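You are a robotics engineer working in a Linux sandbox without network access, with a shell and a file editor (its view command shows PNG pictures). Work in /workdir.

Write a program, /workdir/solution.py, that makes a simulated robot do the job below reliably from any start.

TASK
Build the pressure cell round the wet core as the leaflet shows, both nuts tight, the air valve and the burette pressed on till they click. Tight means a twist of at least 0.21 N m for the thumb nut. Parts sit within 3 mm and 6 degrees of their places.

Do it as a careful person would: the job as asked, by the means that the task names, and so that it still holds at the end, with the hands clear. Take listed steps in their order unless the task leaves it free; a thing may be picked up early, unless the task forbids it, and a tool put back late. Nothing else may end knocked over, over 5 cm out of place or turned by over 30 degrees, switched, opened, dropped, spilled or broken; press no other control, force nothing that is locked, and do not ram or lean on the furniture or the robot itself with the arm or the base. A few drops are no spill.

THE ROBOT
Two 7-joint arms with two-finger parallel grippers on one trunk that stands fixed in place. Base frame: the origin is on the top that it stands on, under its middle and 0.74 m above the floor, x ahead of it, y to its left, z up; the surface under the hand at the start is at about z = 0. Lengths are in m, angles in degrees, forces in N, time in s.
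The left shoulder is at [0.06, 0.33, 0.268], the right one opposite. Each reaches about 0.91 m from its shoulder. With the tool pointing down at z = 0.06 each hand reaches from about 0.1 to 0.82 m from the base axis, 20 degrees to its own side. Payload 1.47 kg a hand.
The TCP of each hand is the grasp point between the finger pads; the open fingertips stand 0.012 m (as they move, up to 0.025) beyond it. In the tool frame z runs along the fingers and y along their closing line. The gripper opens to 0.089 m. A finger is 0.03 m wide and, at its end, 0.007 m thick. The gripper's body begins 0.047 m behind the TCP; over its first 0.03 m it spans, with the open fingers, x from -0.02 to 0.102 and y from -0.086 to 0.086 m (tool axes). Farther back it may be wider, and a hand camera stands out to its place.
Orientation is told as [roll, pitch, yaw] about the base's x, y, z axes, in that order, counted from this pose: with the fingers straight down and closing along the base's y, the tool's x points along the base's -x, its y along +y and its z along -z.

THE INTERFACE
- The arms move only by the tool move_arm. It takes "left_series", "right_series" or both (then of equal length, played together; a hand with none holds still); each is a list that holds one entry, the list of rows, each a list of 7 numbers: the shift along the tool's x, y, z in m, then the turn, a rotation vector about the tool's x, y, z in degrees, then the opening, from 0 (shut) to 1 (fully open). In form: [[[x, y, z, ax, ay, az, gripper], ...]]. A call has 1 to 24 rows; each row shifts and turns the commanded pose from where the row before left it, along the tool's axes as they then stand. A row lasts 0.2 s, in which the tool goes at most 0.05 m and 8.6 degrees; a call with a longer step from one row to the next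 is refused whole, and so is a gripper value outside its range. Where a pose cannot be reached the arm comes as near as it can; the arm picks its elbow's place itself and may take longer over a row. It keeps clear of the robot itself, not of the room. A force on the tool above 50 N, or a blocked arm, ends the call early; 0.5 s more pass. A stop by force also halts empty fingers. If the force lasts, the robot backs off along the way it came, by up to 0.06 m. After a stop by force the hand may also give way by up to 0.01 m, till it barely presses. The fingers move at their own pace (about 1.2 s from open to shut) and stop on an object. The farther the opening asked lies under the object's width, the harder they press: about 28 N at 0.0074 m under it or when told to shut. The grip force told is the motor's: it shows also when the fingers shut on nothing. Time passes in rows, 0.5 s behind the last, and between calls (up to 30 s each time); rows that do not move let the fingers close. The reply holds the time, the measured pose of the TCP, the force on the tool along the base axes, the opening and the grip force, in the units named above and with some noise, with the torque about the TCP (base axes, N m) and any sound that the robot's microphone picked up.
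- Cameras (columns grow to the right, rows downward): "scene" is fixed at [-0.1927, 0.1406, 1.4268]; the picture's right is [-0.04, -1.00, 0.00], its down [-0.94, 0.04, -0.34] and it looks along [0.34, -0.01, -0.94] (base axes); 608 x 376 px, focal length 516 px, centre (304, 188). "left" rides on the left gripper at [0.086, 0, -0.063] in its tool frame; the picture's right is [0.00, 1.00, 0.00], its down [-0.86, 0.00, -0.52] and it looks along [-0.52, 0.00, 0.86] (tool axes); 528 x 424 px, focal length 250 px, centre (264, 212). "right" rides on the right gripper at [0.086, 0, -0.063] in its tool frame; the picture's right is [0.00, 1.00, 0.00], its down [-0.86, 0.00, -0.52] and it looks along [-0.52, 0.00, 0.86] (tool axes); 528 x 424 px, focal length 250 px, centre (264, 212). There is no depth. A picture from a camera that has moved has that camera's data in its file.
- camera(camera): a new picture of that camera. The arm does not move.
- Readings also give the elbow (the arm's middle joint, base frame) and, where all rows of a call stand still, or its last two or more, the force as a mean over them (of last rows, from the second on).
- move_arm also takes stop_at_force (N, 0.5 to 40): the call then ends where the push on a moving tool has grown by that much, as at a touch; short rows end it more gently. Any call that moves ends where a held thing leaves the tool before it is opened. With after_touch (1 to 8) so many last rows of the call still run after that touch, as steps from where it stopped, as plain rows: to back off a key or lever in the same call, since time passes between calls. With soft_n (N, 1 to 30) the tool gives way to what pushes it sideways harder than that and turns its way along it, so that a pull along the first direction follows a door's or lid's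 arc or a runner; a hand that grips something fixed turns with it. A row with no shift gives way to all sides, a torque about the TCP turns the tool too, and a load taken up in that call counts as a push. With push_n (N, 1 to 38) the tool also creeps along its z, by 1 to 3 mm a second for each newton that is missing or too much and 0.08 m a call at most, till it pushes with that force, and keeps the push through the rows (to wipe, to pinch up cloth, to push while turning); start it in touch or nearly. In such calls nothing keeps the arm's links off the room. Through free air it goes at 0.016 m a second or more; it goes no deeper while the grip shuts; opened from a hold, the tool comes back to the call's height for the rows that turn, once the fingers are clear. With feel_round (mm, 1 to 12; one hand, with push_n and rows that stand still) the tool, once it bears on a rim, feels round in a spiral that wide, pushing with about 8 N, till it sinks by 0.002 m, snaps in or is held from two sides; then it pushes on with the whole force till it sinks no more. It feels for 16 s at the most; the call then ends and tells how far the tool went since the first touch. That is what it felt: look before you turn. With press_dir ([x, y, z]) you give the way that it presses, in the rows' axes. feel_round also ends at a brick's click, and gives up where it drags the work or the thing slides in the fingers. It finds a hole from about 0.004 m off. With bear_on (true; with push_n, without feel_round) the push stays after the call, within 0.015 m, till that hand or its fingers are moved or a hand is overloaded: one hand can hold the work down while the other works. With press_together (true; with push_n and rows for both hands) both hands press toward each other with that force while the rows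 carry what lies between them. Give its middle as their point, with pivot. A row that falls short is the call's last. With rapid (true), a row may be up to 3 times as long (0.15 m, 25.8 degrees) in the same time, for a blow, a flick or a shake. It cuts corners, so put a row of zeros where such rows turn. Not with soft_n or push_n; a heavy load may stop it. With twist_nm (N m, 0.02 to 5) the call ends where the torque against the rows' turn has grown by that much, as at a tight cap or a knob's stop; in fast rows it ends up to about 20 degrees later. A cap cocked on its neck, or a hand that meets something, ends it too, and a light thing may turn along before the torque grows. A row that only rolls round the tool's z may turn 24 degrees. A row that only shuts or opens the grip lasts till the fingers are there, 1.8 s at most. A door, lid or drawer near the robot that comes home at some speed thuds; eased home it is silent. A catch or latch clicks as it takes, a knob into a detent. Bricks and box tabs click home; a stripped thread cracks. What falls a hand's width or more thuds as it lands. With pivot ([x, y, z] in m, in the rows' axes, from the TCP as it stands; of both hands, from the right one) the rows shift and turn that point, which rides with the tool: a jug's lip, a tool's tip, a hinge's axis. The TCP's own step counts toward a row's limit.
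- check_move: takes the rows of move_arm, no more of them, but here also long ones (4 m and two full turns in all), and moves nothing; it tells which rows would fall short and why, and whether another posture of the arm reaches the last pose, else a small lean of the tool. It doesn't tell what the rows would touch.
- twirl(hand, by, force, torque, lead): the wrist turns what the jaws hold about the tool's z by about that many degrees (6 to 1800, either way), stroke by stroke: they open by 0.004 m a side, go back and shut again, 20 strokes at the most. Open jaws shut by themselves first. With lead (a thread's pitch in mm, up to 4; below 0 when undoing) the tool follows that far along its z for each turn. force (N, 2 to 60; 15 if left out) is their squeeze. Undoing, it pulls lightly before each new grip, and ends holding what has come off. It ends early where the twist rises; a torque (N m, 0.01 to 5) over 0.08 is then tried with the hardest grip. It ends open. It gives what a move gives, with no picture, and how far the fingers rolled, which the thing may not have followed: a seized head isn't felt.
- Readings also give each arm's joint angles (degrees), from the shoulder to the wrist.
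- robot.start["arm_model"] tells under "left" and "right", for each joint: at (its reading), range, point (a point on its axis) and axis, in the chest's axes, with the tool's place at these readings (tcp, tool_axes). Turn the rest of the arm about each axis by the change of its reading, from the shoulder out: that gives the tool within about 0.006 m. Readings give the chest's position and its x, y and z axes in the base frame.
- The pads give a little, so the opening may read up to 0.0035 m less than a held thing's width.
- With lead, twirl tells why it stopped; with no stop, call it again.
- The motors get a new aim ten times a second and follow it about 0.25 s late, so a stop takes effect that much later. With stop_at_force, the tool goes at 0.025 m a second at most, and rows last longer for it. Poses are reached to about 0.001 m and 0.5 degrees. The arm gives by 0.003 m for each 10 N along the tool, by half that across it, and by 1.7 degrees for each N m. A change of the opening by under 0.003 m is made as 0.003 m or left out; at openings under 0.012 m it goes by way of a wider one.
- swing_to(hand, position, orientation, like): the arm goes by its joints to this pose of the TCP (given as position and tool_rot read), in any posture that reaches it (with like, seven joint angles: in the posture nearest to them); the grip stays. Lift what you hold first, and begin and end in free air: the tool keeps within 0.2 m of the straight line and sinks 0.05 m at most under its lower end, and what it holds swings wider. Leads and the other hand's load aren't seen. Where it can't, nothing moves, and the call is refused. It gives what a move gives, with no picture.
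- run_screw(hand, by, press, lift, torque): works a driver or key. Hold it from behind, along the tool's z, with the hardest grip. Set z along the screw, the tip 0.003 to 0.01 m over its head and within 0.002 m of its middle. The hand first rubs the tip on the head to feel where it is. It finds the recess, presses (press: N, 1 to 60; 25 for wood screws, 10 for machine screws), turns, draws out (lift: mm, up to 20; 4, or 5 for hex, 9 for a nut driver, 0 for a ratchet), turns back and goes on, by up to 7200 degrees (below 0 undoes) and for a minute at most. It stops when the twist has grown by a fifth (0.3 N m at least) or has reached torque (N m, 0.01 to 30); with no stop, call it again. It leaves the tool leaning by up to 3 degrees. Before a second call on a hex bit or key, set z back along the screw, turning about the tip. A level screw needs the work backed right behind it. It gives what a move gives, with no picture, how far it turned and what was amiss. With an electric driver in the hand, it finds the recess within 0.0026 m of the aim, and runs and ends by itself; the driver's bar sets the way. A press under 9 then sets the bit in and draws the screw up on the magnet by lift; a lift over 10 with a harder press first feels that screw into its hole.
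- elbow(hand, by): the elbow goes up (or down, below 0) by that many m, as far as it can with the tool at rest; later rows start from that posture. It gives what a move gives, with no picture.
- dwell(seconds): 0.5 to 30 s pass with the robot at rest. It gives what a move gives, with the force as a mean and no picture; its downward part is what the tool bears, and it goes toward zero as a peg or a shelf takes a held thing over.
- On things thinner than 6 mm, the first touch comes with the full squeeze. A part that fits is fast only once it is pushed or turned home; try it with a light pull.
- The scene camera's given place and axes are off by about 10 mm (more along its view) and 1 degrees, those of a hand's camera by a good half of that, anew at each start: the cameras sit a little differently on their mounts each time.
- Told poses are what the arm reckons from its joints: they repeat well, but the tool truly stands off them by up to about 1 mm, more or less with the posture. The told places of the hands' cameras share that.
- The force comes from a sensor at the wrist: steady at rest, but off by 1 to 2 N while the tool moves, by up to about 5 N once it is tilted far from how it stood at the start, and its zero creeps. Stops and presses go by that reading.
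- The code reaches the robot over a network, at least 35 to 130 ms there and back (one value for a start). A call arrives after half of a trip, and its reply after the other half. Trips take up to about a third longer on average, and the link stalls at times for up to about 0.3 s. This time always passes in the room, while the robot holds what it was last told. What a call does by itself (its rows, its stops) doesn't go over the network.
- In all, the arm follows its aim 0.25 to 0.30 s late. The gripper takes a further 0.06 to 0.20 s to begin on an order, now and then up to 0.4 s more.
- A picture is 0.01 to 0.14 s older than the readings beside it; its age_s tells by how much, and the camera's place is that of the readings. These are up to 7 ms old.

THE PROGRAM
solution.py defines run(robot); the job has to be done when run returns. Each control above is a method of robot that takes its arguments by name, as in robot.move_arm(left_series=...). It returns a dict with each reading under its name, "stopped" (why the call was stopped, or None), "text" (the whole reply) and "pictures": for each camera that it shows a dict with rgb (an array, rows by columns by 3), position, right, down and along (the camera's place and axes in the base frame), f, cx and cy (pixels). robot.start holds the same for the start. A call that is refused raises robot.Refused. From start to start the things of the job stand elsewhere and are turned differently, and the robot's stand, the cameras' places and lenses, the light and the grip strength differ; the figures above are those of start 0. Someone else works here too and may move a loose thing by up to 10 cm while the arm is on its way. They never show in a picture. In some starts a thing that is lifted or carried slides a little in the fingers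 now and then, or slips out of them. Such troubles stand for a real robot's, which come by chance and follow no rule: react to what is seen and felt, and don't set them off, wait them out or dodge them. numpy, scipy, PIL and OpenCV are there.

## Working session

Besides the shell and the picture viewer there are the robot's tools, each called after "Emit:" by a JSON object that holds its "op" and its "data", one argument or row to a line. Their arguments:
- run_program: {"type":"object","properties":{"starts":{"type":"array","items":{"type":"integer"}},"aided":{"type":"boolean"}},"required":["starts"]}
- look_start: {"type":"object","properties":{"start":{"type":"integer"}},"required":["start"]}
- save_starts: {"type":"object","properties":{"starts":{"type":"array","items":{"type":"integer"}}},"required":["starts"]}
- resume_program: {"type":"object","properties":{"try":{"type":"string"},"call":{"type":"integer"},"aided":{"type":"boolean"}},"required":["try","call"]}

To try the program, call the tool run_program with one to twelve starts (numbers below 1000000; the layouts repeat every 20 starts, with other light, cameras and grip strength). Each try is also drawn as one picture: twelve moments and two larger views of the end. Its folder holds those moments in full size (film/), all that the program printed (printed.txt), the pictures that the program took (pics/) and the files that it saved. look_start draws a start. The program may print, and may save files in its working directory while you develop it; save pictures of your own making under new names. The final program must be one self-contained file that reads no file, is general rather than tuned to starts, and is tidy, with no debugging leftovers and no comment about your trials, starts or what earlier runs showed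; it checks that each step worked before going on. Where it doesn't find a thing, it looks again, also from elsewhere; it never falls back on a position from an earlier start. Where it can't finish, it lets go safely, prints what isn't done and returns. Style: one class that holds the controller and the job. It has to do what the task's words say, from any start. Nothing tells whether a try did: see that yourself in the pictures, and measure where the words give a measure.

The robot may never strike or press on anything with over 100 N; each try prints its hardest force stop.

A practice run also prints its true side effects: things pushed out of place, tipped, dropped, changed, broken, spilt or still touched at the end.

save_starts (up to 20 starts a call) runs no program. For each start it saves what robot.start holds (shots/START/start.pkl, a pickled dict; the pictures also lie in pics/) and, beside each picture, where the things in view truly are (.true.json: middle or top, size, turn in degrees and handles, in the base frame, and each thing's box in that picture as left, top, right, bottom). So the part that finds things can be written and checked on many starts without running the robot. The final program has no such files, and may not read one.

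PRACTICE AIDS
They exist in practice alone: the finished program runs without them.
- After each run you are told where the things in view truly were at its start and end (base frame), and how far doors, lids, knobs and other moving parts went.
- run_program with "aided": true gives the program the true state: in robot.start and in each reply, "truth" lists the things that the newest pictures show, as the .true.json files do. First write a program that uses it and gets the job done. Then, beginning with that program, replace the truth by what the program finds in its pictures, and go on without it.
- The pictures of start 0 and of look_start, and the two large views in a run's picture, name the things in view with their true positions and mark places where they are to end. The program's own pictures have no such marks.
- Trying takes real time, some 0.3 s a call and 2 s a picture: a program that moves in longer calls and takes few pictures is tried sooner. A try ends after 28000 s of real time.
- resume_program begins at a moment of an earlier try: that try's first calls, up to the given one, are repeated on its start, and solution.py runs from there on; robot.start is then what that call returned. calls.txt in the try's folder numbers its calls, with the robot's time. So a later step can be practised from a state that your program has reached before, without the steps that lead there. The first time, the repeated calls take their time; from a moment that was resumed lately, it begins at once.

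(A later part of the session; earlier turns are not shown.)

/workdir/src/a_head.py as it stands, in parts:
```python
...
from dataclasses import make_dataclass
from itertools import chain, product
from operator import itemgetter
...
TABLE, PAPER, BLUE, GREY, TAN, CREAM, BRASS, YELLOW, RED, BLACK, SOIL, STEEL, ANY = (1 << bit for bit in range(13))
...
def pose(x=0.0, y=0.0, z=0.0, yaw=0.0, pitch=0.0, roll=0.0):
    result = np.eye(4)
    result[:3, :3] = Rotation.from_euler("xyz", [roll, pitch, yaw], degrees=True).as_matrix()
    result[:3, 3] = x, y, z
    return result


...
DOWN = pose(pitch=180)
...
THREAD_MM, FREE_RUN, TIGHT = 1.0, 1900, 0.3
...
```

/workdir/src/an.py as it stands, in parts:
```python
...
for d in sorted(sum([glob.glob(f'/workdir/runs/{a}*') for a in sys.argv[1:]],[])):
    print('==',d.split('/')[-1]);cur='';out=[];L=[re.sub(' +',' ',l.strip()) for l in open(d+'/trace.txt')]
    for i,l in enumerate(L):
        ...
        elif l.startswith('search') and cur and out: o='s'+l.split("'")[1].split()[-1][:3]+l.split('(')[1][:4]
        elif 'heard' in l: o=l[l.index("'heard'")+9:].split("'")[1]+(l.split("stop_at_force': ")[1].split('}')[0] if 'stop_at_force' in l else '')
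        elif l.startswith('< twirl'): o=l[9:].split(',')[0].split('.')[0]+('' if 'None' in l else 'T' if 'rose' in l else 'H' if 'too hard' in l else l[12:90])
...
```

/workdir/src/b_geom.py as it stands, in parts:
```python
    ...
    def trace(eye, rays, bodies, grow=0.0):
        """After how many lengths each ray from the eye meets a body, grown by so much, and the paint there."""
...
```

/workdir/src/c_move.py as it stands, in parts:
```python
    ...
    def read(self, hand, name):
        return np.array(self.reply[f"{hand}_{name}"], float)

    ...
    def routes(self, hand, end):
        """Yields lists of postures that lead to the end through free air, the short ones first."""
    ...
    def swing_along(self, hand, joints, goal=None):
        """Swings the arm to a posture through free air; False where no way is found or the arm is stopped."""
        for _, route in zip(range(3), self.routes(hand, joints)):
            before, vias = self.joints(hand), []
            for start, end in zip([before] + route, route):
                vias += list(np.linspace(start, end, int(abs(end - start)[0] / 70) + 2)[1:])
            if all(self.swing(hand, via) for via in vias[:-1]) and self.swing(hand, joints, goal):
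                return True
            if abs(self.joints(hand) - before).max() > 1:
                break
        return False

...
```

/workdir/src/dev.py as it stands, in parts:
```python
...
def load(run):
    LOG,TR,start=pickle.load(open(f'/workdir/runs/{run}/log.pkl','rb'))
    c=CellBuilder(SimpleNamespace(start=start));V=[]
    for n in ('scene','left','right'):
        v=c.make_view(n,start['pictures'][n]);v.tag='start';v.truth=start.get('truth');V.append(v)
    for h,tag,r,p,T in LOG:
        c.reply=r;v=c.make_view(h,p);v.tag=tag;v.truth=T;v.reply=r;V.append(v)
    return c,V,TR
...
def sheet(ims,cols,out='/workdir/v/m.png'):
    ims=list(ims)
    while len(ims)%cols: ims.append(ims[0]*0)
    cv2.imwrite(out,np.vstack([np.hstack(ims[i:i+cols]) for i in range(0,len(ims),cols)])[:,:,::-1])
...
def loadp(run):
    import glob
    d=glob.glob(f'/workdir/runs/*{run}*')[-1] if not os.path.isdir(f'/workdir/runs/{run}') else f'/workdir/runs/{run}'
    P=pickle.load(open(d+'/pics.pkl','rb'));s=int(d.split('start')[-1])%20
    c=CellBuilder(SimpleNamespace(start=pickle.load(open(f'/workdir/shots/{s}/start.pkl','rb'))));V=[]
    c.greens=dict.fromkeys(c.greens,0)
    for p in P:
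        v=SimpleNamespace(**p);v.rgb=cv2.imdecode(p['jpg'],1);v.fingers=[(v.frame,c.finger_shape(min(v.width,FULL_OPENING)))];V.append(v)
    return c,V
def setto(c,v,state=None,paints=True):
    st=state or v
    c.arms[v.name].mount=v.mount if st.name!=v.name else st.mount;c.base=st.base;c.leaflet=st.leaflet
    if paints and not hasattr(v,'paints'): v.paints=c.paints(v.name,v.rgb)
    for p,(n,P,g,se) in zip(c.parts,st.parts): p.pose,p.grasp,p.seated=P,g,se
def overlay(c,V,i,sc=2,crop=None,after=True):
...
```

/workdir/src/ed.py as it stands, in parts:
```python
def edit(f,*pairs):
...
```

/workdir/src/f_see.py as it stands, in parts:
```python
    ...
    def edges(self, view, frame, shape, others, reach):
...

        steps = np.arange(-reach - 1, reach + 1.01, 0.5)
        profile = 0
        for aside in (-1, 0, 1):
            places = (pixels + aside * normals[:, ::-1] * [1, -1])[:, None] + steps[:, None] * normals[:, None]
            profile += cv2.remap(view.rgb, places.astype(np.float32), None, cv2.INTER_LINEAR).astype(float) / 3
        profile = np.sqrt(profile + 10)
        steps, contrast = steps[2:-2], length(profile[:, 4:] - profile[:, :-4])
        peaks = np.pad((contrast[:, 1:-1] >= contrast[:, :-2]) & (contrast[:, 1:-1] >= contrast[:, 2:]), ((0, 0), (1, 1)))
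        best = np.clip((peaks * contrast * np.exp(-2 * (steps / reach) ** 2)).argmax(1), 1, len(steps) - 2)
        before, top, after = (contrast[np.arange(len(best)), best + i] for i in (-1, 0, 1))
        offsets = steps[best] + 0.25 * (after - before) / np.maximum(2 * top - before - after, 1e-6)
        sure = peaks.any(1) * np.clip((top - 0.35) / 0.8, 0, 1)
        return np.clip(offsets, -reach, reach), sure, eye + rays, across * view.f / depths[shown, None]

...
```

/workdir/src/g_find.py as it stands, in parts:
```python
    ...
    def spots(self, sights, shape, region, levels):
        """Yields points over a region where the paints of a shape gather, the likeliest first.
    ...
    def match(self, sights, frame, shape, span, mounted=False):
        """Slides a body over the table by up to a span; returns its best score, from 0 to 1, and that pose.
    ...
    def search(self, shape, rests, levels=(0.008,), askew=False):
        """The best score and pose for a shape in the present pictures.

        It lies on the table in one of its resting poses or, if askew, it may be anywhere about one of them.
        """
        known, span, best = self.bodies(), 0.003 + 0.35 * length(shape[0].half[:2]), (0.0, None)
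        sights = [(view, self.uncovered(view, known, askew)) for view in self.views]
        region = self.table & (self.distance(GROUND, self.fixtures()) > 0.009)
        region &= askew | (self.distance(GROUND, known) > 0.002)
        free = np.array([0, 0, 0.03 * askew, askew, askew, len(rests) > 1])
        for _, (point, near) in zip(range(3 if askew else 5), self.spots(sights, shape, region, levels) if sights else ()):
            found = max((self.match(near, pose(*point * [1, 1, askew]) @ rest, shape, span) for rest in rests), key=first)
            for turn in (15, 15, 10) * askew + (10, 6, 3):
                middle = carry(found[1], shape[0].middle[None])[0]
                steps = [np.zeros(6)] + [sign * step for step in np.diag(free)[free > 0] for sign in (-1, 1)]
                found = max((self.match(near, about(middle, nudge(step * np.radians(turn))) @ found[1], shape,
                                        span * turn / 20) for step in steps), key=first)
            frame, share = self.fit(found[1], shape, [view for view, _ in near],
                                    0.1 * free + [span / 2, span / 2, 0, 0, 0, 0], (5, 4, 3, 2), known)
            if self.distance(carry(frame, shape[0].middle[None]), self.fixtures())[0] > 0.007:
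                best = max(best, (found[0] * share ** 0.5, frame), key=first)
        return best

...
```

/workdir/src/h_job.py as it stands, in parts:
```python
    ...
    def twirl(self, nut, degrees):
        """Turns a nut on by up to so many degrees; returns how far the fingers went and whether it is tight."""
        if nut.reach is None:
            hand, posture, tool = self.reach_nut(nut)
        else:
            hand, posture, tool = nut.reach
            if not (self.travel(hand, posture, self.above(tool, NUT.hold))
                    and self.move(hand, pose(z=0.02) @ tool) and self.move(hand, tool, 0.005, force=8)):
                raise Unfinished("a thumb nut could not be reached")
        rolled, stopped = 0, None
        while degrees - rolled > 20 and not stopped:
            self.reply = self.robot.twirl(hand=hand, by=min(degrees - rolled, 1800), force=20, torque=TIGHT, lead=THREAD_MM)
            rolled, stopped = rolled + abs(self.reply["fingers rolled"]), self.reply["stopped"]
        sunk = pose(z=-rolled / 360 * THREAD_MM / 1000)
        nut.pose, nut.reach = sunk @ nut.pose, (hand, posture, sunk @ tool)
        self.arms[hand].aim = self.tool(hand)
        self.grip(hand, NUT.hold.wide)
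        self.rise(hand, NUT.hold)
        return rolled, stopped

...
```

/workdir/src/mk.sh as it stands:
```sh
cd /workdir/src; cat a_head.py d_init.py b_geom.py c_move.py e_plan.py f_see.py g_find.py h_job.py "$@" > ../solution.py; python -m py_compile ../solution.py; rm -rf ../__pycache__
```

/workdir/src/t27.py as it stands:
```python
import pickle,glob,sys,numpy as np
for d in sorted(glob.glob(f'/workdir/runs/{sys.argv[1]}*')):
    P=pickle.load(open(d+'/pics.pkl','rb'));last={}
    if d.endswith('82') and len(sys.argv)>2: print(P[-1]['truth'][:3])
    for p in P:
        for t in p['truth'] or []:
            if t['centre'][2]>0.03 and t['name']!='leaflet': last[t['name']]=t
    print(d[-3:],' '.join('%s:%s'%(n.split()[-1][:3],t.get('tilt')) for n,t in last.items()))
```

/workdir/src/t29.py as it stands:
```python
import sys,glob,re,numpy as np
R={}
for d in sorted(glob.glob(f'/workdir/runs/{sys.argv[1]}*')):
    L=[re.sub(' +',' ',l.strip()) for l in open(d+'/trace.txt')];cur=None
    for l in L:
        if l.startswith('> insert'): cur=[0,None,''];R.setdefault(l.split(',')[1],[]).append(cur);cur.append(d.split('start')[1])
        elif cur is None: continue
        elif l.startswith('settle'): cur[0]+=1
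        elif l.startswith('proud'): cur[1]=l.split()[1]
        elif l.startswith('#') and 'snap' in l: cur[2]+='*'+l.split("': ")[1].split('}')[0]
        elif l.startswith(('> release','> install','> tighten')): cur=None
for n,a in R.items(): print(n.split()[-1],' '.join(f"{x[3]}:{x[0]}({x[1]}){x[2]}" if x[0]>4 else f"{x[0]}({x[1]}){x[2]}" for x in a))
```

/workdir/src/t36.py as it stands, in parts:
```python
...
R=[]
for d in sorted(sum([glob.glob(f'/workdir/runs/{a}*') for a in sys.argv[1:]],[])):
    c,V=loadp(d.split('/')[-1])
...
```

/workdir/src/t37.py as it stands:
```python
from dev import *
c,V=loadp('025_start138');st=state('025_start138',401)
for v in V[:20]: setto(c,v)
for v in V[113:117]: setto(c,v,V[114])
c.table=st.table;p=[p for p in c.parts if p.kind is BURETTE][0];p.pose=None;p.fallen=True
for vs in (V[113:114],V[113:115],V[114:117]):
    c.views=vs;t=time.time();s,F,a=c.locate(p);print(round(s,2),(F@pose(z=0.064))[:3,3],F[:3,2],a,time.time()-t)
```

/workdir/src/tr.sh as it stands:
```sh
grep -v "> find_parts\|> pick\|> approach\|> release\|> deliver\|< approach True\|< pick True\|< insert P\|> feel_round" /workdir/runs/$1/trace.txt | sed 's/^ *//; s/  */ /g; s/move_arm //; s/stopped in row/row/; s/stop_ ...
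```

```bash
cd /workdir/src; cat > e1.py <<'EOF'
from ed import edit
edit('f_see.py',("        peaks = np.pad((contrast[:, 1:-1] >= contrast[:, :-2]) & (contrast[:, 1:-1] >= contrast[:, 2:]), ((0, 0), (1, 1)))\n",
"        peaks = np.pad(contrast[:, 1:-1] >= np.maximum(contrast[:, :-2], contrast[:, 2:]), ((0, 0), (1, 1)))\n"))
edit('g_find.py',
 ("        for _, (point, near) in zip(range(3 if askew else 5), self.spots(sights, shape, region, levels) if sights else ()):\n            found = max((self.match(near, pose(*point * [1, 1, askew]) @ rest, shape, span) for rest in rests), key=first)\n",
 "        for point, near in islice(self.spots(sights, shape, region, levels) if sights else (), 3 if askew else 5):\n            place = pose(*point * [1, 1, askew])\n            found = max((self.match(near, place @ rest, shape, span) for rest in rests), key=first)\n"))
edit('c_move.py',("for _, route in zip(range(3), self.routes(hand, joints)):","for route in islice(self.routes(hand, joints), 3):"))
edit('a_head.py',("from itertools import chain, product","from itertools import chain, islice, product"))
edit('h_job.py',("            self.reply = self.robot.twirl(hand=hand, by=min(degrees - rolled, 1800), force=20, torque=TIGHT, lead=THREAD_MM)\n",
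"            self.reply = self.robot.twirl(hand=hand, by=min(degrees - rolled, 1800), force=20, torque=TIGHT,\n                                          lead=THREAD_MM)\n"))
EOF
python e1.py; rm e1.py; python t37.py; sh mk.sh x_dev.py
```

```text
0.57 [0.5049 0.1589 0.013 ] [-0.9533 -0.3019  0.    ] False 1.0701239109039307
0.54 [0.5049 0.1589 0.013 ] [-0.953  -0.3031  0.    ] False 1.7066900730133057
0.55 [0.5045 0.1586 0.013 ] [-0.9545 -0.2983  0.    ] False 2.1121559143066406
```

Emit:
{"op": "run_program", "data": {
  "starts": [140,141,143,144,145,146,148,149,154,155,157,158],
  "aided": true
}}

```text
start 140: the program ran to its end; ended at 844 s after 394 calls; force stops 0; side effects: none; picture: runs/026_start140/film.png
truly, at the start (base frame, m): porous disc middle [0.224, 0.134, 0.006], turned 146.0 degrees; seal sleeve middle [0.362, 0.457, 0.008], turned -158.0 degrees; wet core middle [0.564, 0.235, 0.025], turned -22.0 degrees; seal collar middle [0.727, 0.204, 0.007], turned 145.0 degrees; cell head middle [0.469, 0.087, 0.018], turned 92.0 degrees; spacer middle [0.159, -0.078, 0.005], turned 176.0 degrees; spacer middle [0.109, 0.219, 0.005], turned -148.0 degrees; air valve middle [0.285, 0.247, 0.011], turned -129.0 degrees; burette middle [0.319, -0.134, 0.064], turned 134.0 degrees; thumb nut middle [0.202, 0.023, 0.008], turned -122.0 degrees; thumb nut middle [0.243, -0.042, 0.008], turned -68.0 degrees; leaflet middle [0.532, -0.123, 0.133], turned -130.0 degrees
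truly, at the end (base frame, m): seal sleeve middle [0.414, 0.18, 0.042], turned 111.0 degrees; wet core middle [0.414, 0.18, 0.066], turned -52.0 degrees; seal collar middle [0.414, 0.18, 0.089], turned 71.0 degrees; cell head middle [0.413, 0.18, 0.114], turned 45.0 degrees; spacer middle [0.448, 0.213, 0.113], turned 176.0 degrees; spacer middle [0.38, 0.147, 0.113], turned 7.0 degrees; air valve middle [0.414, 0.18, 0.145], turned 46.0 degrees; burette middle [0.339, 0.106, 0.092], turned 104.0 degrees; thumb nut middle [0.38, 0.147, 0.126], turned -135.0 degrees; thumb nut middle [0.447, 0.214, 0.126], turned -41.0 degrees
END cpu=59 wall=1969

start 141: the program ran to its end; ended at 864 s after 407 calls; force stops 0; side effects: none; picture: runs/026_start141/film.png
truly, at the start (base frame, m): porous disc middle [0.638, 0.321, 0.006], turned 166.0 degrees; seal sleeve middle [0.442, 0.382, 0.008], turned -126.0 degrees; wet core middle [0.57, 0.414, 0.025], turned -99.0 degrees; seal collar middle [0.571, 0.229, 0.007], turned 140.0 degrees; cell head middle [0.342, 0.268, 0.018], turned 167.0 degrees; spacer middle [0.158, -0.012, 0.005], turned -25.0 degrees; spacer middle [0.193, 0.108, 0.005], turned -26.0 degrees; air valve middle [0.418, 0.074, 0.011], turned 4.0 degrees; burette middle [0.222, 0.062, 0.064], turned 100.0 degrees; thumb nut middle [0.371, 0.034, 0.008], turned 84.0 degrees; thumb nut middle [0.132, 0.149, 0.008], turned -1.0 degrees; leaflet middle [0.626, -0.027, 0.133], turned -131.0 degrees
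truly, at the end (base frame, m): seal sleeve middle [0.414, 0.18, 0.042], turned -173.0 degrees; wet core middle [0.414, 0.18, 0.066], turned -99.0 degrees; seal collar middle [0.415, 0.18, 0.089], turned 112.0 degrees; cell head middle [0.414, 0.179, 0.113], turned -135.0 degrees; spacer middle [0.447, 0.213, 0.112], turned 51.0 degrees; spacer middle [0.381, 0.146, 0.112], turned -87.0 degrees; air valve middle [0.415, 0.18, 0.144], turned 31.0 degrees; burette middle [0.339, 0.106, 0.092], turned 69.0 degrees; thumb nut middle [0.447, 0.214, 0.125], turned -141.0 degrees; thumb nut middle [0.38, 0.147, 0.125], turned 97.0 degrees
END cpu=49 wall=2005

start 143: the program ran to its end; ended at 931 s after 416 calls; force stops 0; side effects: none; picture: runs/026_start143/film.png
truly, at the start (base frame, m): porous disc middle [0.521, 0.175, 0.006], turned -171.0 degrees; seal sleeve middle [0.64, 0.466, 0.008], turned -92.0 degrees; wet core middle [0.666, 0.29, 0.025], turned -166.0 degrees; seal collar middle [0.369, 0.422, 0.007], turned -128.0 degrees; cell head middle [0.257, 0.238, 0.018], turned -136.0 degrees; spacer middle [0.468, 0.101, 0.005], turned -148.0 degrees; spacer middle [0.262, -0.127, 0.005], turned -174.0 degrees; air valve middle [0.297, -0.069, 0.011], turned -25.0 degrees; burette middle [0.26, 0.052, 0.064], turned 150.0 degrees; thumb nut middle [0.129, 0.023, 0.008], turned -175.0 degrees; thumb nut middle [0.372, 0.01, 0.008], turned 176.0 degrees; leaflet middle [0.574, -0.074, 0.133], turned -139.0 degrees
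truly, at the end (base frame, m): seal sleeve middle [0.414, 0.18, 0.042], turned -123.0 degrees; wet core middle [0.415, 0.181, 0.066], turned 133.0 degrees; seal collar middle [0.415, 0.181, 0.089], turned 66.0 degrees; cell head middle [0.414, 0.18, 0.113], turned -135.0 degrees; spacer middle [0.381, 0.147, 0.112], turned -90.0 degrees; air valve middle [0.414, 0.18, 0.144], turned -151.0 degrees; burette middle [0.339, 0.106, 0.092], turned 135.0 degrees; thumb nut middle [0.38, 0.147, 0.125], turned -136.0 degrees; thumb nut middle [0.447, 0.214, 0.125], turned -83.0 degrees
END cpu=65 wall=2184

start 144: the program ran to its end; ended at 861 s after 379 calls; force stops 0; side effects: none; picture: runs/026_start144/film.png
truly, at the start (base frame, m): porous disc middle [0.516, 0.135, 0.006], turned 149.0 degrees; seal sleeve middle [0.693, 0.478, 0.008], turned -83.0 degrees; wet core middle [0.359, 0.475, 0.025], turned 47.0 degrees; seal collar middle [0.635, 0.281, 0.007], turned -16.0 degrees; cell head middle [0.491, 0.338, 0.018], turned 34.0 degrees; spacer middle [0.115, -0.021, 0.005], turned 53.0 degrees; spacer middle [0.215, -0.222, 0.005], turned 38.0 degrees; air valve middle [0.44, 0.049, 0.011], turned 108.0 degrees; burette middle [0.294, -0.023, 0.064], turned 109.0 degrees; thumb nut middle [0.384, -0.011, 0.008], turned -81.0 degrees; thumb nut middle [0.313, 0.188, 0.008], turned 31.0 degrees; leaflet middle [0.634, 0.01, 0.133], turned -134.0 degrees
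truly, at the end (base frame, m): seal sleeve middle [0.414, 0.18, 0.042], turned -175.0 degrees; wet core middle [0.414, 0.18, 0.066], turned 32.0 degrees; seal collar middle [0.414, 0.18, 0.089], turned -60.0 degrees; cell head middle [0.414, 0.18, 0.113], turned 45.0 degrees; spacer middle [0.447, 0.213, 0.112], turned 82.0 degrees; air valve middle [0.414, 0.18, 0.144], turned -137.0 degrees; burette middle [0.339, 0.106, 0.092], turned 169.0 degrees; thumb nut middle [0.38, 0.147, 0.125], turned 48.0 degrees; thumb nut middle [0.447, 0.214, 0.125], turned 161.0 degrees
END cpu=62 wall=2030

start 145: the program ran to its end; ended at 909 s after 409 calls; force stops 0; side effects: none; picture: runs/026_start145/film.png
truly, at the start (base frame, m): porous disc middle [0.371, -0.009, 0.006], turned 172.0 degrees; seal sleeve middle [0.452, 0.37, 0.008], turned -153.0 degrees; wet core middle [0.491, 0.144, 0.025], turned -4.0 degrees; seal collar middle [0.555, 0.258, 0.007], turned 9.0 degrees; cell head middle [0.348, 0.304, 0.018], turned 148.0 degrees; spacer middle [0.158, -0.205, 0.005], turned -20.0 degrees; spacer middle [0.142, 0.062, 0.005], turned -15.0 degrees; air valve middle [0.116, 0.212, 0.011], turned -23.0 degrees; burette middle [0.127, -0.045, 0.064], turned 154.0 degrees; thumb nut middle [0.07, -0.108, 0.008], turned -174.0 degrees; thumb nut middle [0.053, -0.181, 0.008], turned 138.0 degrees; leaflet middle [0.625, -0.035, 0.133], turned -133.0 degrees
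truly, at the end (base frame, m): seal sleeve middle [0.343, 0.109, 0.042], turned 133.0 degrees; wet core middle [0.344, 0.109, 0.066], turned 0.0 degrees; seal collar middle [0.343, 0.11, 0.089], turned -6.0 degrees; cell head middle [0.344, 0.109, 0.113], turned 45.0 degrees; air valve middle [0.344, 0.109, 0.144], turned 60.0 degrees; burette middle [0.269, 0.035, 0.092], turned -160.0 degrees; thumb nut middle [0.31, 0.076, 0.125], turned -15.0 degrees; thumb nut middle [0.376, 0.143, 0.125], turned -100.0 degrees
END cpu=66 wall=2103

start 146: the program ran to its end; ended at 857 s after 391 calls; force stops 0; side effects: none; picture: runs/026_start146/film.png
truly, at the start (base frame, m): porous disc middle [0.53, 0.419, 0.006], turned -7.0 degrees; seal sleeve middle [0.499, 0.148, 0.008], turned 73.0 degrees; wet core middle [0.642, 0.223, 0.025], turned -131.0 degrees; seal collar middle [0.588, 0.35, 0.007], turned 43.0 degrees; cell head middle [0.263, 0.378, 0.018], turned 21.0 degrees; spacer middle [0.265, 0.25, 0.005], turned 152.0 degrees; spacer middle [0.207, 0.09, 0.005], turned 6.0 degrees; air valve middle [0.242, -0.024, 0.011], turned 152.0 degrees; burette middle [0.299, 0.001, 0.064], turned 113.0 degrees; thumb nut middle [0.439, 0.013, 0.008], turned -23.0 degrees; thumb nut middle [0.171, -0.123, 0.008], turned 159.0 degrees; leaflet middle [0.55, -0.08, 0.133], turned -139.0 degrees
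truly, at the end (base frame, m): seal sleeve middle [0.414, 0.18, 0.042], turned 27.0 degrees; wet core middle [0.414, 0.18, 0.066], turned -176.0 degrees; seal collar middle [0.414, 0.18, 0.089], turned -29.0 degrees; cell head middle [0.414, 0.18, 0.113], turned 45.0 degrees; air valve middle [0.415, 0.18, 0.144], turned -132.0 degrees; burette middle [0.339, 0.106, 0.092], turned -173.0 degrees; thumb nut middle [0.38, 0.147, 0.125], turned 94.0 degrees; thumb nut middle [0.447, 0.214, 0.125], turned -56.0 degrees
END cpu=53 wall=1947

start 148: the program ran to its end; ended at 957 s after 446 calls; force stops 0; side effects: none; picture: runs/026_start148/film.png
truly, at the start (base frame, m): porous disc middle [0.454, 0.097, 0.006], turned -50.0 degrees; seal sleeve middle [0.42, 0.379, 0.008], turned -133.0 degrees; wet core middle [0.562, 0.283, 0.025], turned 16.0 degrees; seal collar middle [0.23, 0.338, 0.007], turned 157.0 degrees; cell head middle [0.216, 0.134, 0.018], turned -109.0 degrees; spacer middle [0.136, -0.042, 0.005], turned 29.0 degrees; spacer middle [0.117, -0.128, 0.005], turned -154.0 degrees; air valve middle [0.385, 0.191, 0.011], turned -45.0 degrees; burette middle [0.066, -0.097, 0.064], turned 127.0 degrees; thumb nut middle [0.269, -0.147, 0.008], turned -61.0 degrees; thumb nut middle [0.341, -0.069, 0.008], turned 14.0 degrees; leaflet middle [0.541, -0.107, 0.133], turned -136.0 degrees
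truly, at the end (base frame, m): seal sleeve middle [0.343, 0.11, 0.042], turned 152.0 degrees; wet core middle [0.343, 0.11, 0.066], turned 0.0 degrees; seal collar middle [0.343, 0.111, 0.089], turned 112.0 degrees; cell head middle [0.343, 0.109, 0.113], turned -135.0 degrees; spacer middle [0.31, 0.077, 0.112], turned 69.0 degrees; spacer middle [0.377, 0.143, 0.112], turned -109.0 degrees; air valve middle [0.343, 0.109, 0.144], turned -57.0 degrees; burette middle [0.269, 0.035, 0.092], turned 113.0 degrees; thumb nut middle [0.376, 0.143, 0.125], turned 74.0 degrees; thumb nut middle [0.31, 0.076, 0.125], turned 134.0 degrees
END cpu=56 wall=2234

start 149: the program ran to its end; ended at 946 s after 431 calls; force stops 0; side effects: none; picture: runs/026_start149/film.png
truly, at the start (base frame, m): porous disc middle [0.48, 0.299, 0.006], turned -88.0 degrees; seal sleeve middle [0.572, 0.377, 0.008], turned -50.0 degrees; wet core middle [0.556, 0.243, 0.025], turned -163.0 degrees; seal collar middle [0.278, 0.392, 0.007], turned 29.0 degrees; cell head middle [0.351, 0.268, 0.018], turned -138.0 degrees; spacer middle [0.371, 0.05, 0.005], turned 29.0 degrees; spacer middle [0.538, 0.071, 0.005], turned 29.0 degrees; air valve middle [0.447, 0.068, 0.011], turned -58.0 degrees; burette middle [0.188, 0.042, 0.064], turned 116.0 degrees; thumb nut middle [0.243, 0.105, 0.008], turned 112.0 degrees; thumb nut middle [0.265, 0.043, 0.008], turned -21.0 degrees; leaflet middle [0.554, -0.123, 0.133], turned -136.0 degrees
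truly, at the end (base frame, m): seal sleeve middle [0.414, 0.18, 0.042], turned -52.0 degrees; wet core middle [0.415, 0.18, 0.066], turned -152.0 degrees; seal collar middle [0.415, 0.179, 0.089], turned -16.0 degrees; cell head middle [0.414, 0.18, 0.113], turned -135.0 degrees; spacer middle [0.448, 0.213, 0.112], turned 61.0 degrees; air valve middle [0.414, 0.18, 0.144], turned 150.0 degrees; burette middle [0.339, 0.106, 0.092], turned 131.0 degrees; thumb nut middle [0.38, 0.147, 0.125], turned -125.0 degrees; thumb nut middle [0.447, 0.214, 0.125], turned 27.0 degrees
END cpu=66 wall=2199

start 154: the program ran to its end; ended at 980 s after 459 calls; force stops 0; side effects: none; picture: runs/026_start154/film.png
truly, at the start (base frame, m): porous disc middle [0.33, -0.07, 0.006], turned -124.0 degrees; seal sleeve middle [0.232, 0.312, 0.008], turned -79.0 degrees; wet core middle [0.313, 0.448, 0.025], turned 39.0 degrees; seal collar middle [0.171, 0.193, 0.007], turned 41.0 degrees; cell head middle [0.117, -0.039, 0.018], turned 73.0 degrees; spacer middle [0.04, -0.153, 0.005], turned -127.0 degrees; spacer middle [0.283, 0.148, 0.005], turned 161.0 degrees; air valve middle [0.012, -0.208, 0.011], turned 89.0 degrees; burette middle [0.259, -0.204, 0.064], turned -163.0 degrees; thumb nut middle [0.285, -0.268, 0.008], turned -89.0 degrees; thumb nut middle [0.351, -0.179, 0.008], turned -64.0 degrees; leaflet middle [0.503, 0.019, 0.133], turned -95.0 degrees
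truly, at the end (base frame, m): seal sleeve middle [0.216, 0.07, 0.042], turned -64.0 degrees; wet core middle [0.215, 0.07, 0.066], turned -127.0 degrees; seal collar middle [0.216, 0.07, 0.089], turned 88.0 degrees; cell head middle [0.215, 0.071, 0.113], turned 90.0 degrees; spacer middle [0.215, 0.022, 0.112], turned 55.0 degrees; air valve middle [0.216, 0.07, 0.144], turned -1.0 degrees; burette middle [0.215, -0.035, 0.092], turned 167.0 degrees; thumb nut middle [0.215, 0.117, 0.125], turned 121.0 degrees; thumb nut middle [0.215, 0.023, 0.125], turned 69.0 degrees
END cpu=68 wall=2259

start 155: the program ran to its end; ended at 856 s after 375 calls; force stops 0; side effects: none; picture: runs/026_start155/film.png
truly, at the start (base frame, m): porous disc middle [0.524, 0.43, 0.006], turned 166.0 degrees; seal sleeve middle [0.403, 0.354, 0.008], turned -24.0 degrees; wet core middle [0.52, 0.285, 0.025], turned 106.0 degrees; seal collar middle [0.681, 0.319, 0.007], turned 92.0 degrees; cell head middle [0.297, 0.176, 0.018], turned -144.0 degrees; spacer middle [0.403, 0.017, 0.005], turned 11.0 degrees; spacer middle [0.266, 0.042, 0.005], turned 8.0 degrees; air valve middle [0.468, 0.051, 0.011], turned -177.0 degrees; burette middle [0.32, -0.055, 0.064], turned 161.0 degrees; thumb nut middle [0.144, 0.083, 0.008], turned -49.0 degrees; thumb nut middle [0.502, 0.089, 0.008], turned -159.0 degrees; leaflet middle [0.536, -0.086, 0.133], turned -133.0 degrees
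truly, at the end (base frame, m): seal sleeve middle [0.414, 0.18, 0.042], turned -73.0 degrees; wet core middle [0.415, 0.18, 0.066], turned 76.0 degrees; seal collar middle [0.414, 0.18, 0.089], turned 43.0 degrees; cell head middle [0.414, 0.18, 0.113], turned -135.0 degrees; air valve middle [0.416, 0.181, 0.145], turned 46.0 degrees; burette middle [0.339, 0.106, 0.092], turned 176.0 degrees; thumb nut middle [0.447, 0.214, 0.125], turned 106.0 degrees; thumb nut middle [0.38, 0.147, 0.125], turned -45.0 degrees
END cpu=61 wall=2058

start 157: the program ran to its end; ended at 1176 s after 505 calls; force stops 0; side effects: none; picture: runs/026_start157/film.png
truly, at the start (base frame, m): porous disc middle [0.246, 0.392, 0.006], turned 81.0 degrees; seal sleeve middle [0.559, 0.309, 0.008], turned -36.0 degrees; wet core middle [0.31, 0.463, 0.025], turned -43.0 degrees; seal collar middle [0.22, 0.194, 0.007], turned -94.0 degrees; cell head middle [0.002, 0.197, 0.018], turned -103.0 degrees; spacer middle [0.329, -0.218, 0.005], turned -8.0 degrees; spacer middle [0.218, -0.03, 0.005], turned 45.0 degrees; air valve middle [0.275, -0.051, 0.011], turned 109.0 degrees; burette middle [0.061, -0.052, 0.064], turned 134.0 degrees; thumb nut middle [0.186, -0.276, 0.008], turned 51.0 degrees; leaflet middle [0.525, -0.07, 0.133], turned -135.0 degrees
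truly, at the end (base frame, m): seal sleeve middle [0.272, 0.11, 0.042], turned 146.0 degrees; wet core middle [0.272, 0.11, 0.066], turned -175.0 degrees; seal collar middle [0.272, 0.11, 0.089], turned -110.0 degrees; cell head middle [0.273, 0.109, 0.113], turned -135.0 degrees; air valve middle [0.273, 0.109, 0.144], turned -45.0 degrees; burette middle [0.061, -0.052, 0.064], turned 134.0 degrees; thumb nut middle [0.305, 0.143, 0.125], turned 154.0 degrees; thumb nut middle [0.239, 0.076, 0.125], turned 145.0 degrees
Stopped: the air valve was not found. Not done: fit the air valve, fit the burette.
END cpu=184 wall=2643

start 158: the program ran to its end; ended at 875 s after 409 calls; force stops 0; side effects: none; picture: runs/026_start158/film.png
truly, at the start (base frame, m): porous disc middle [0.388, 0.414, 0.006], turned -11.0 degrees; seal sleeve middle [0.604, 0.294, 0.008], turned 143.0 degrees; wet core middle [0.28, 0.385, 0.025], turned -45.0 degrees; seal collar middle [0.516, 0.244, 0.007], turned -106.0 degrees; cell head middle [0.22, 0.27, 0.018], turned 61.0 degrees; spacer middle [0.193, 0.01, 0.005], turned 119.0 degrees; air valve middle [0.431, 0.179, 0.011], turned -148.0 degrees; burette middle [0.247, -0.016, 0.064], turned 169.0 degrees; thumb nut middle [0.269, -0.213, 0.008], turned -180.0 degrees; thumb nut middle [0.156, 0.074, 0.008], turned -95.0 degrees; leaflet middle [0.527, -0.03, 0.133], turned -143.0 degrees
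truly, at the end (base frame, m): seal sleeve middle [0.344, 0.18, 0.042], turned 67.0 degrees; wet core middle [0.344, 0.18, 0.066], turned -46.0 degrees; seal collar middle [0.344, 0.18, 0.089], turned -107.0 degrees; cell head middle [0.343, 0.18, 0.113], turned 45.0 degrees; spacer middle [0.377, 0.213, 0.112], turned 129.0 degrees; spacer middle [0.31, 0.146, 0.112], turned 99.0 degrees; air valve middle [0.343, 0.18, 0.144], turned -34.0 degrees; burette middle [0.269, 0.106, 0.092], turned -176.0 degrees; thumb nut middle [0.376, 0.214, 0.125], turned 40.0 degrees; thumb nut middle [0.31, 0.147, 0.125], turned 28.0 degrees
END cpu=54 wall=2054
```

```bash
cd /workdir/src; python t29.py 026; python t27.py 026 | sed 's/ [a-z]*:0//g' | tr '\n' ';'; echo; W=300 python an.py 026 | grep -v "| plan [a-z]*,S([0-9]*,-[0-9]*,0)$"; sh tr.sh 026_start157 150 | sed -n '/install (air valve/,$p' | grep -v "^proud\|^settle" | sed -n '/insert/,$p' | head -14
```

```text
disc 1(-0.9) 1(-0.8) 1(-0.9) 1(-1.4) 1(-0.3) 1(-1.6) 1(0.6) 1(-1.2) 1(1.0) 1(-1.1) 1(-1.0) 1(-1.1)
sleeve 1(-1.0) 1(-0.2) 1(-0.6) 1(-0.6) 145:5(-0.7) 1(-0.5) 1(-0.3) 2(-0.4) 3(1.9) 1(-0.7) 1(-0.7) 3(-0.7)
core 1(-0.4) 1(-0.4) 1(-0.6) 1(-0.2) 2(0.3) 1(0.1) 1(-0.7) 1(0.3) 1(-0.4) 1(0.1) 157:5(0.3) 1(-0.1)
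collar 1(-0.1) 1(0.1) 3(-0.3) 1(0.3) 1(0.1) 1(0.6) 4(-0.1) 149:9(0.5) 1(-0.6) 1(0.5) 157:5(0.3) 1(0.1)
head 1(0.3) 1(-0.4) 1(-0.2) 3(-0.0) 2(0.2) 1(-0.3) 1(-0.1) 1(-0.4) 1(0.6) 1(-0.0) 157:8(0.4) 1(0.4)
spacer 140:6(-0.9) 1(-1.0) 141:5(-0.4) 141:5(-0.6) 1(-0.8) 1(-0.6) 1(-0.1) 1(0.0) 1(0.0) 1(1.5) 4(-0.7) 1(-0.9) 1(0.0) 1(0.1) 1(-0.4) 1(-0.7) 1(-0.4) 154:6(-0.2) 1(-0.9) 1(0.2) 157:6(0.5) 1(-0.9) 2(2.6) 1(0.2)
nut 1(0.3) 1(-0.1) 1(0.7) 1(0.5) 1(-0.2) 1(0.0) 1(0.0) 1(0.4) 1(-1.2) 1(0.7) 1(0.3) 1(-0.2) 1(-0.3) 1(-0.6) 1(-0.3) 1(0.9) 1(0.3) 1(0.2) 1(-0.5) 1(-0.2) 1(1.5) 1(-0.1) 1(0.4) 1(-0.3)
valve 1(6.6)*14 1(5.3)*14 1(3.8)*20 1(6.5)*14 1(3.9)*20 1(5.7)*14 148:5(6.6)*14 1(3.9)*20 1(5.0)*14 4(2.1)*20 1(6.7)*14 1(6.5)*14
burette 1(0.1)*14 1(0.7)*20 1(0.5)*14 1(1.3)*20 1(1.0)*20 1(1.2)*14 1(1.3)*14 1(1.2)*20 1(1.4)*14 1(1.5)*20 1(0.9)*14
140 val:1;141 val:2;143;144 val:1;145;146 val:3;148;149 val:1;154 val:4;155 val:5;157 val:1;158;
== 026_start140
== 026_start141
  sleeve #61 | slid28[-1.5, -0.1, -0.3]/-1.6
== 026_start143
  disc #39 | STOP#51 'stopped in row 4 (right hand): the held thing'} ; LOSEdisc,0.5208 0.1745 0.1495 ; sdis0,No ; sdis0,No ; sdis0.60 ; sdis0.56 ; sdis0.68 ; sdis0.63 ; sdis0.71 ; sdis0.68 ; plan right,S(165,0,0)
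== 026_start144
  sleeve #63 | WEAKmatch0.32
  tighten #262 | 1900 ; 1900 ; 240 ; 240 ; 240 ; 200H ; 43T ; 1T
== 026_start145
  core #108 | slid35[-0.5, -0.2, 2.4]/-0.6
  head #161 | slid49[-0.2, -0.1, 6.1]/-0.7
  nut #260 | plan right,S(315,-30,0) ; REFUSED swing_to { ; REFUSED swing_to { ; FAILED travel (
  tighten #288 | 1900 ; 1900 ; 240 ; 240 ; 240 ; 200H ; 1T ; 1T
== 026_start146
  collar #110 | LOSEcollar,0.5895 0.3502 0.  ; nopick ; scol0.41 ; plan left,S(150,0,0)
  nut #228 | slid73[0.1, 0.0, 2.4]/0.6
  tighten #276 | 1900 ; 1900 ; 240 ; 240 ; 240 ; 200H ; 40T ; 10T
== 026_start148
  sleeve #63 | WEAKmatch0.33
  collar #110 | plan right,S(w0.013,low0.002,120,-15,0) ; plan right,S(255,0,0)
  tighten #292 | 1900 ; 1900 ; 240 ; 240 ; 240 ; 189H ; 12T ; 1T
  valve #354 | plan left,S(w0.045,low0.0085,90,50,0) ; plan right,S(0,25,0) ; snap14
== 026_start149
  sleeve #63 | LOSEsleeve,0.5738 0.3788 0.  ; nopick ; ssle0.30 ; ssle0.44 ; plan left,S(195,0,0)
  spacer #215 | plan right,S(135,15,0)
  nut #288 | slid82[0.6, 0.0, 3.6]/0.9
  tighten #312 | 1900 ; 1900 ; 240 ; 240 ; 240 ; 200H ; 33T ; 1T
== 026_start154
  disc #39 | slid21[0.2, 0.0, -1.2]/2.0
  sleeve #63 | plan right,S(w0.007,low0.002,105,-15,0) ; slid28[-0.3, -0.2, -3.1]/-0.5 ; plan right,S(105,0,0)
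  collar #140 | plan right,S(w0.013,low0.002,150,-15,0) ; nopick ; plan left,S(w0.013,low0.002,150,-15,0) ; plan left,S(105,0,0)
  tighten #342 | 1900 ; 1900 ; 240 ; 240 ; 240 ; 200H ; 33T ; 11T
  valve #404 | plan right,S(180,-25,0) ; snap14
== 026_start155
  sleeve #63 | WEAKmatch0.29
  tighten #245 | 1900 ; 1900 ; 240 ; 240 ; 240 ; 174H ; 43T ; 44T
  valve #307 | plan left,S(0,40,0) ; slid90[-1.0, 0.2, 1.5]/-2.0 ; snap20
== 026_start157
  disc #38 | plan left,S(w0.053,low0.002,195,-15,0) ; slid21[-0.1, 0.1, -1.3]/1.1 ; plan left,S(180,0,0)
  head #195 | plan left,S(60,-30,0) ; slid56[0.5, 0.4, 0.0]/-0.0
  spacer #260 | plan right,S(75,-30,0) ; slid62[-0.0, -0.1, -0.5]/1.9
  nut #333 | plan right,S(210,-30,0) ; slid76[0.4, -0.4, -1.7]/0.0
  tighten #379 | 1900 ; 1900 ; 240 ; 240 ; 240 ; 173H ; 16T ; 16T
  valve #441 | plan right,S(0,25,0) ; snap14 ; WEAKmatch0.07 ; LOSEvalve,0.2724 0.1092 0.1216 ; sval0,No ; sval0,No ; sval0.16 ; sval0.24 ; sval0.08 ; sval0.14 ; sval0.05 ; sval0.08 ; sval0.04 ; sval0.06 ; sval0.04 ; sval0.06 ; sval0.04 ; sval0.05 ; sval0.04 ; sval0.05 ; sval0.04 ; sval0.05 ; sval0.04 ; sval0.05 ;
== 026_start158
  valve #335 | plan right,S(w0.045,low0.0085,90,45,0) ; plan right,S(0,25,0) ; snap14
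> insert (right,air valve,P[0.2723 0.1102 0.122 ]/0) t=967 #456 w=2225
load view96 shift [-0.08 0.02 0. ] turn [-0. -0. 0.]
load view97 shift [-0. -0. 0.] turn [-0. -0. -0.]
base fit [ 0.18 -0.98 -0.37] 0.01 share 0.71
#462 {'f': 10} [0.2867, 0.0959, 0.1523] [-0.7, -65.6, 135.9] w 0.0221 F [0.0, -1.0, 1.9] M [0.04, 0.07, 0.0] {'stopped': 'row 10 (right hand): the for
> press_home (right,P[0.2724 0.1092 0.1216]/0) t=974 #462 w=2249
#463 {'f': 14} [0.2866, 0.0959, 0.1462] [-0.4, -65.3, 135.4] w 0.0221 F [2.1, 3.4, -7.9] M [0.01, -0.07, -0.04] {'stopped': 'row 7 (right hand): the f
#464 {'f': 14} [0.2868, 0.0959, 0.1459] [-0.8, -65.7, 136.0] w 0.0221 F [0.5, -0.9, 0.9] M [0.05, 0.04, 0.03] {'stopped': 'row 7 (right hand): the for
< press_home True
> inspect (right,air valve,P[0.2724 0.1092 0.1216]/0) t=980 #466 w=2268
match 0.07
lose (air valve,P[0.2724 0.1092 0.1216]/0) = None
search ['air valve'] 0 (0,None) 
search ['air valve'] 0 (0,None) askew
```

```bash
cd /workdir/src; cat > t38.py <<'EOF'
from dev import *
import glob,re
for d in sorted(sum([glob.glob(f'/workdir/runs/{a}*') for a in sys.argv[1:]],[])):
    P=pickle.load(open(d+'/pics.pkl','rb'));out=[]
    for p,q in zip(P,P[1:]+P[-1:]):
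        T=[t for t in p['truth'] or [] if t['name']=='air valve' and t['centre'][2]>0.1]
        n,F,g,se=[x for x in p['parts'] if x[0]=='air valve'][0]
        if T and T[0]['tilt']<45 and not se and p['ctx'].endswith(('insert','inspect')):
            off=(np.array(T[0]['centre'][:2])-p['base'][:2,3]);a=p['frame'][:2,1];b=np.array([a[1],-a[0]]);b*=np.sign(b@p['frame'][:2,2])
            out.append('%s%d'%('' if g is not None else '=>',T[0]['tilt'])+('' if g is not None else ' off(%.1f,%.1f) z%.3f'%(off@b*1e3,off@a*1e3,T[0]['centre'][2])))
    tr=open(d+'/trace.txt').read();tr=tr[tr.find('install (air valve'):tr.find('install (burette')]
    rows=[re.search(r"force': (\d+)\} (\[.*?\]) (\[.*?\]) w",l) for l in tr.split('\n') if 'stop_at_force' in l]
    rows=[(int(m[1]),eval(m[2]),eval(m[3])) for m in rows if m and int(m[1])>=10]
    if rows:
        k=max(i for i,r in enumerate(rows) if r[0]==10);R=lambda r:pose(*r[1],r[2][2],r[2][1],r[2][0]);a=(R(rows[k])@DOWN)[:2,1];b=np.array([a[1],-a[0]]);b*=np.sign(b@(R(rows[k])@DOWN)[:2,2])
        out.append(' '.join('%d:(%.1f,%.1f,%.1f)p%.1f'%(r[0],*(np.array([b,a])@np.subtract(r[1],rows[k][1])[:2]*1e3),r[1][2]*1e3-rows[k][1][2]*1e3,r[2][1]) for r in rows[k:]))
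    print(d[-3:],' '.join(out))
EOF
python t38.py 025 026; python - <<'EOF'
from dev import *
c,V=loadp('026_start157');ims=[overlay(c,V,i,1,after=False) for i in (97,98)]
v=V[98]
for w in V[:20]: setto(c,w)
setto(c,v);p=v.paints;m=np.zeros_like(v.rgb);m[p&BLUE>0]=(0,0,255);m[p&BRASS>0]=(255,200,0);m[p==TABLE]=(0,160,0);ims.append(m)
sheet(ims,3)
EOF
```

```text
122 0 0 =>0 off(-0.3,0.5) z0.144 10:(0.0,0.0,0.0)p-50.1 14:(0.2,-0.1,-0.5)p-49.7 20:(-0.6,-0.2,-5.5)p-50.2 20:(-0.6,-0.2,-5.5)p-50.2
125 
127 1 1 =>0 off(0.3,0.6) z0.144 10:(0.0,0.0,0.0)p-50.2 14:(0.1,0.1,-1.0)p-50.3 20:(-0.3,0.3,-6.0)p-50.5 20:(-0.4,0.2,-6.1)p-50.6
130 0 0 =>0 off(-0.7,0.7) z0.144 10:(0.0,0.0,0.0)p-65.5 14:(0.1,-0.3,-2.6)p-65.3 20:(0.1,-0.3,-6.5)p-65.4 20:(0.1,-0.2,-6.5)p-65.3
131 0 0 =>0 off(-0.4,0.3) z0.144 10:(0.0,0.0,0.0)p-60.2 14:(-0.2,-0.2,-0.5)p-60.6 20:(-0.3,-0.4,-7.0)p-60.7 20:(-0.7,-0.4,-8.1)p-61.3
132 2 2 =>2 off(-0.3,1.3) z0.145 10:(0.0,0.0,0.0)p-64.8 14:(-0.5,-0.2,-1.4)p-65.4 20:(-0.4,0.0,-4.6)p-65.1 20:(-0.6,0.1,-4.7)p-65.3
133 0 1 =>3 off(-0.8,1.4) z0.144 10:(0.0,0.0,0.0)p-49.7 14:(0.3,-0.1,-4.9)p-49.3 20:(0.3,0.0,-5.9)p-49.3 20:(0.1,0.1,-6.2)p-49.7
134 3 3 =>2 off(-1.2,-0.4) z0.144 10:(0.0,0.0,0.0)p64.8 14:(0.2,-0.1,-1.2)p65.0 20:(0.4,-0.4,-5.2)p64.9 20:(0.4,-0.3,-5.2)p65.0
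136 0 0 =>0 off(0.2,0.5) z0.144 10:(0.0,0.0,0.0)p-44.9 14:(0.1,0.1,-3.3)p-44.7 14:(-0.2,-0.0,-5.7)p-44.9
137 0 0 =>1 off(0.8,-0.4) z0.144 10:(0.0,0.0,0.0)p-65.3 14:(0.1,-0.1,-1.6)p-65.1 20:(0.4,-0.2,-6.6)p-65.3 20:(0.1,-0.2,-6.9)p-65.6
138 1 0 =>1 off(0.1,0.3) z0.144 10:(0.0,0.0,0.0)p-65.2 14:(-0.2,-0.2,-2.8)p-65.6 20:(-0.5,-0.4,-6.5)p-65.8 20:(-0.4,-0.4,-6.3)p-65.5
139 1 2 =>1 off(1.1,1.1) z0.144 10:(0.0,0.0,0.0)p-48.9 14:(-0.1,-0.0,-1.2)p-49.0 20:(-0.2,0.1,-5.5)p-49.0 20:(-0.2,0.1,-5.5)p-49.0
140 0 1 =>1 off(0.3,0.4) z0.145 10:(0.0,0.0,0.0)p-50.3 14:(0.2,-0.1,-5.3)p-49.9 14:(0.3,0.1,-6.2)p-50.3
141 0 0 =>2 off(-0.5,0.6) z0.144 10:(0.0,0.0,0.0)p-50.4 14:(0.4,0.3,-5.3)p-49.8 14:(0.3,0.1,-5.8)p-49.9
143 0 0 =>0 off(-0.4,-0.1) z0.144 10:(0.0,0.0,0.0)p-55.4 14:(0.8,0.1,-2.2)p-55.6 20:(0.8,-0.0,-6.8)p-55.7 20:(0.6,0.1,-7.1)p-56.2
144 0 0 =>1 off(-0.1,-0.7) z0.144 10:(0.0,0.0,0.0)p-64.1 14:(0.3,-0.0,-5.7)p-63.6 14:(0.4,-0.0,-6.5)p-63.9
145 1 1 =>0 off(0.3,0.9) z0.144 10:(0.0,0.0,0.0)p-55.2 14:(-0.4,0.0,-1.1)p-55.4 20:(-0.4,0.0,-5.6)p-55.4 20:(-0.3,-0.1,-5.6)p-55.3
146 1 1 =>3 off(0.4,-1.3) z0.144 10:(0.0,0.0,0.0)p-50.4 14:(0.2,-0.4,-5.9)p-50.3 14:(0.1,-0.6,-6.3)p-50.4
148 1 1 =>0 off(-0.8,0.8) z0.144 10:(0.0,0.0,0.0)p-65.1 14:(0.0,-0.3,-6.2)p-65.1 14:(0.1,-0.5,-6.8)p-65.4
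149 0 0 =>1 off(0.6,-0.5) z0.144 10:(0.0,0.0,0.0)p-55.5 14:(0.1,0.3,-2.4)p-55.2 20:(0.2,0.1,-6.3)p-55.6 20:(0.3,0.2,-6.3)p-55.4
154 1 1 =>4 off(-0.7,-0.5) z0.144 10:(0.0,0.0,0.0)p65.3 14:(0.3,0.2,-5.1)p65.1 14:(0.1,0.2,-5.5)p65.4
155 0 2 =>5 off(-1.9,1.0) z0.145 10:(0.0,0.0,0.0)p-48.6 14:(-0.8,0.1,-4.4)p-48.6 20:(-0.6,0.1,-5.9)p-48.5 20:(-0.5,0.2,-6.0)p-48.5
157 0 0 =>0 off(-1.4,0.3) z0.144 10:(0.0,0.0,0.0)p-65.6 14:(0.1,0.1,-6.1)p-65.3 14:(-0.1,-0.1,-6.4)p-65.7
158 0 0 =>0 off(-0.3,0.5) z0.144 10:(0.0,0.0,0.0)p-65.0 14:(0.1,-0.1,-6.4)p-65.0 14:(0.1,-0.1,-6.5)p-65.1
```

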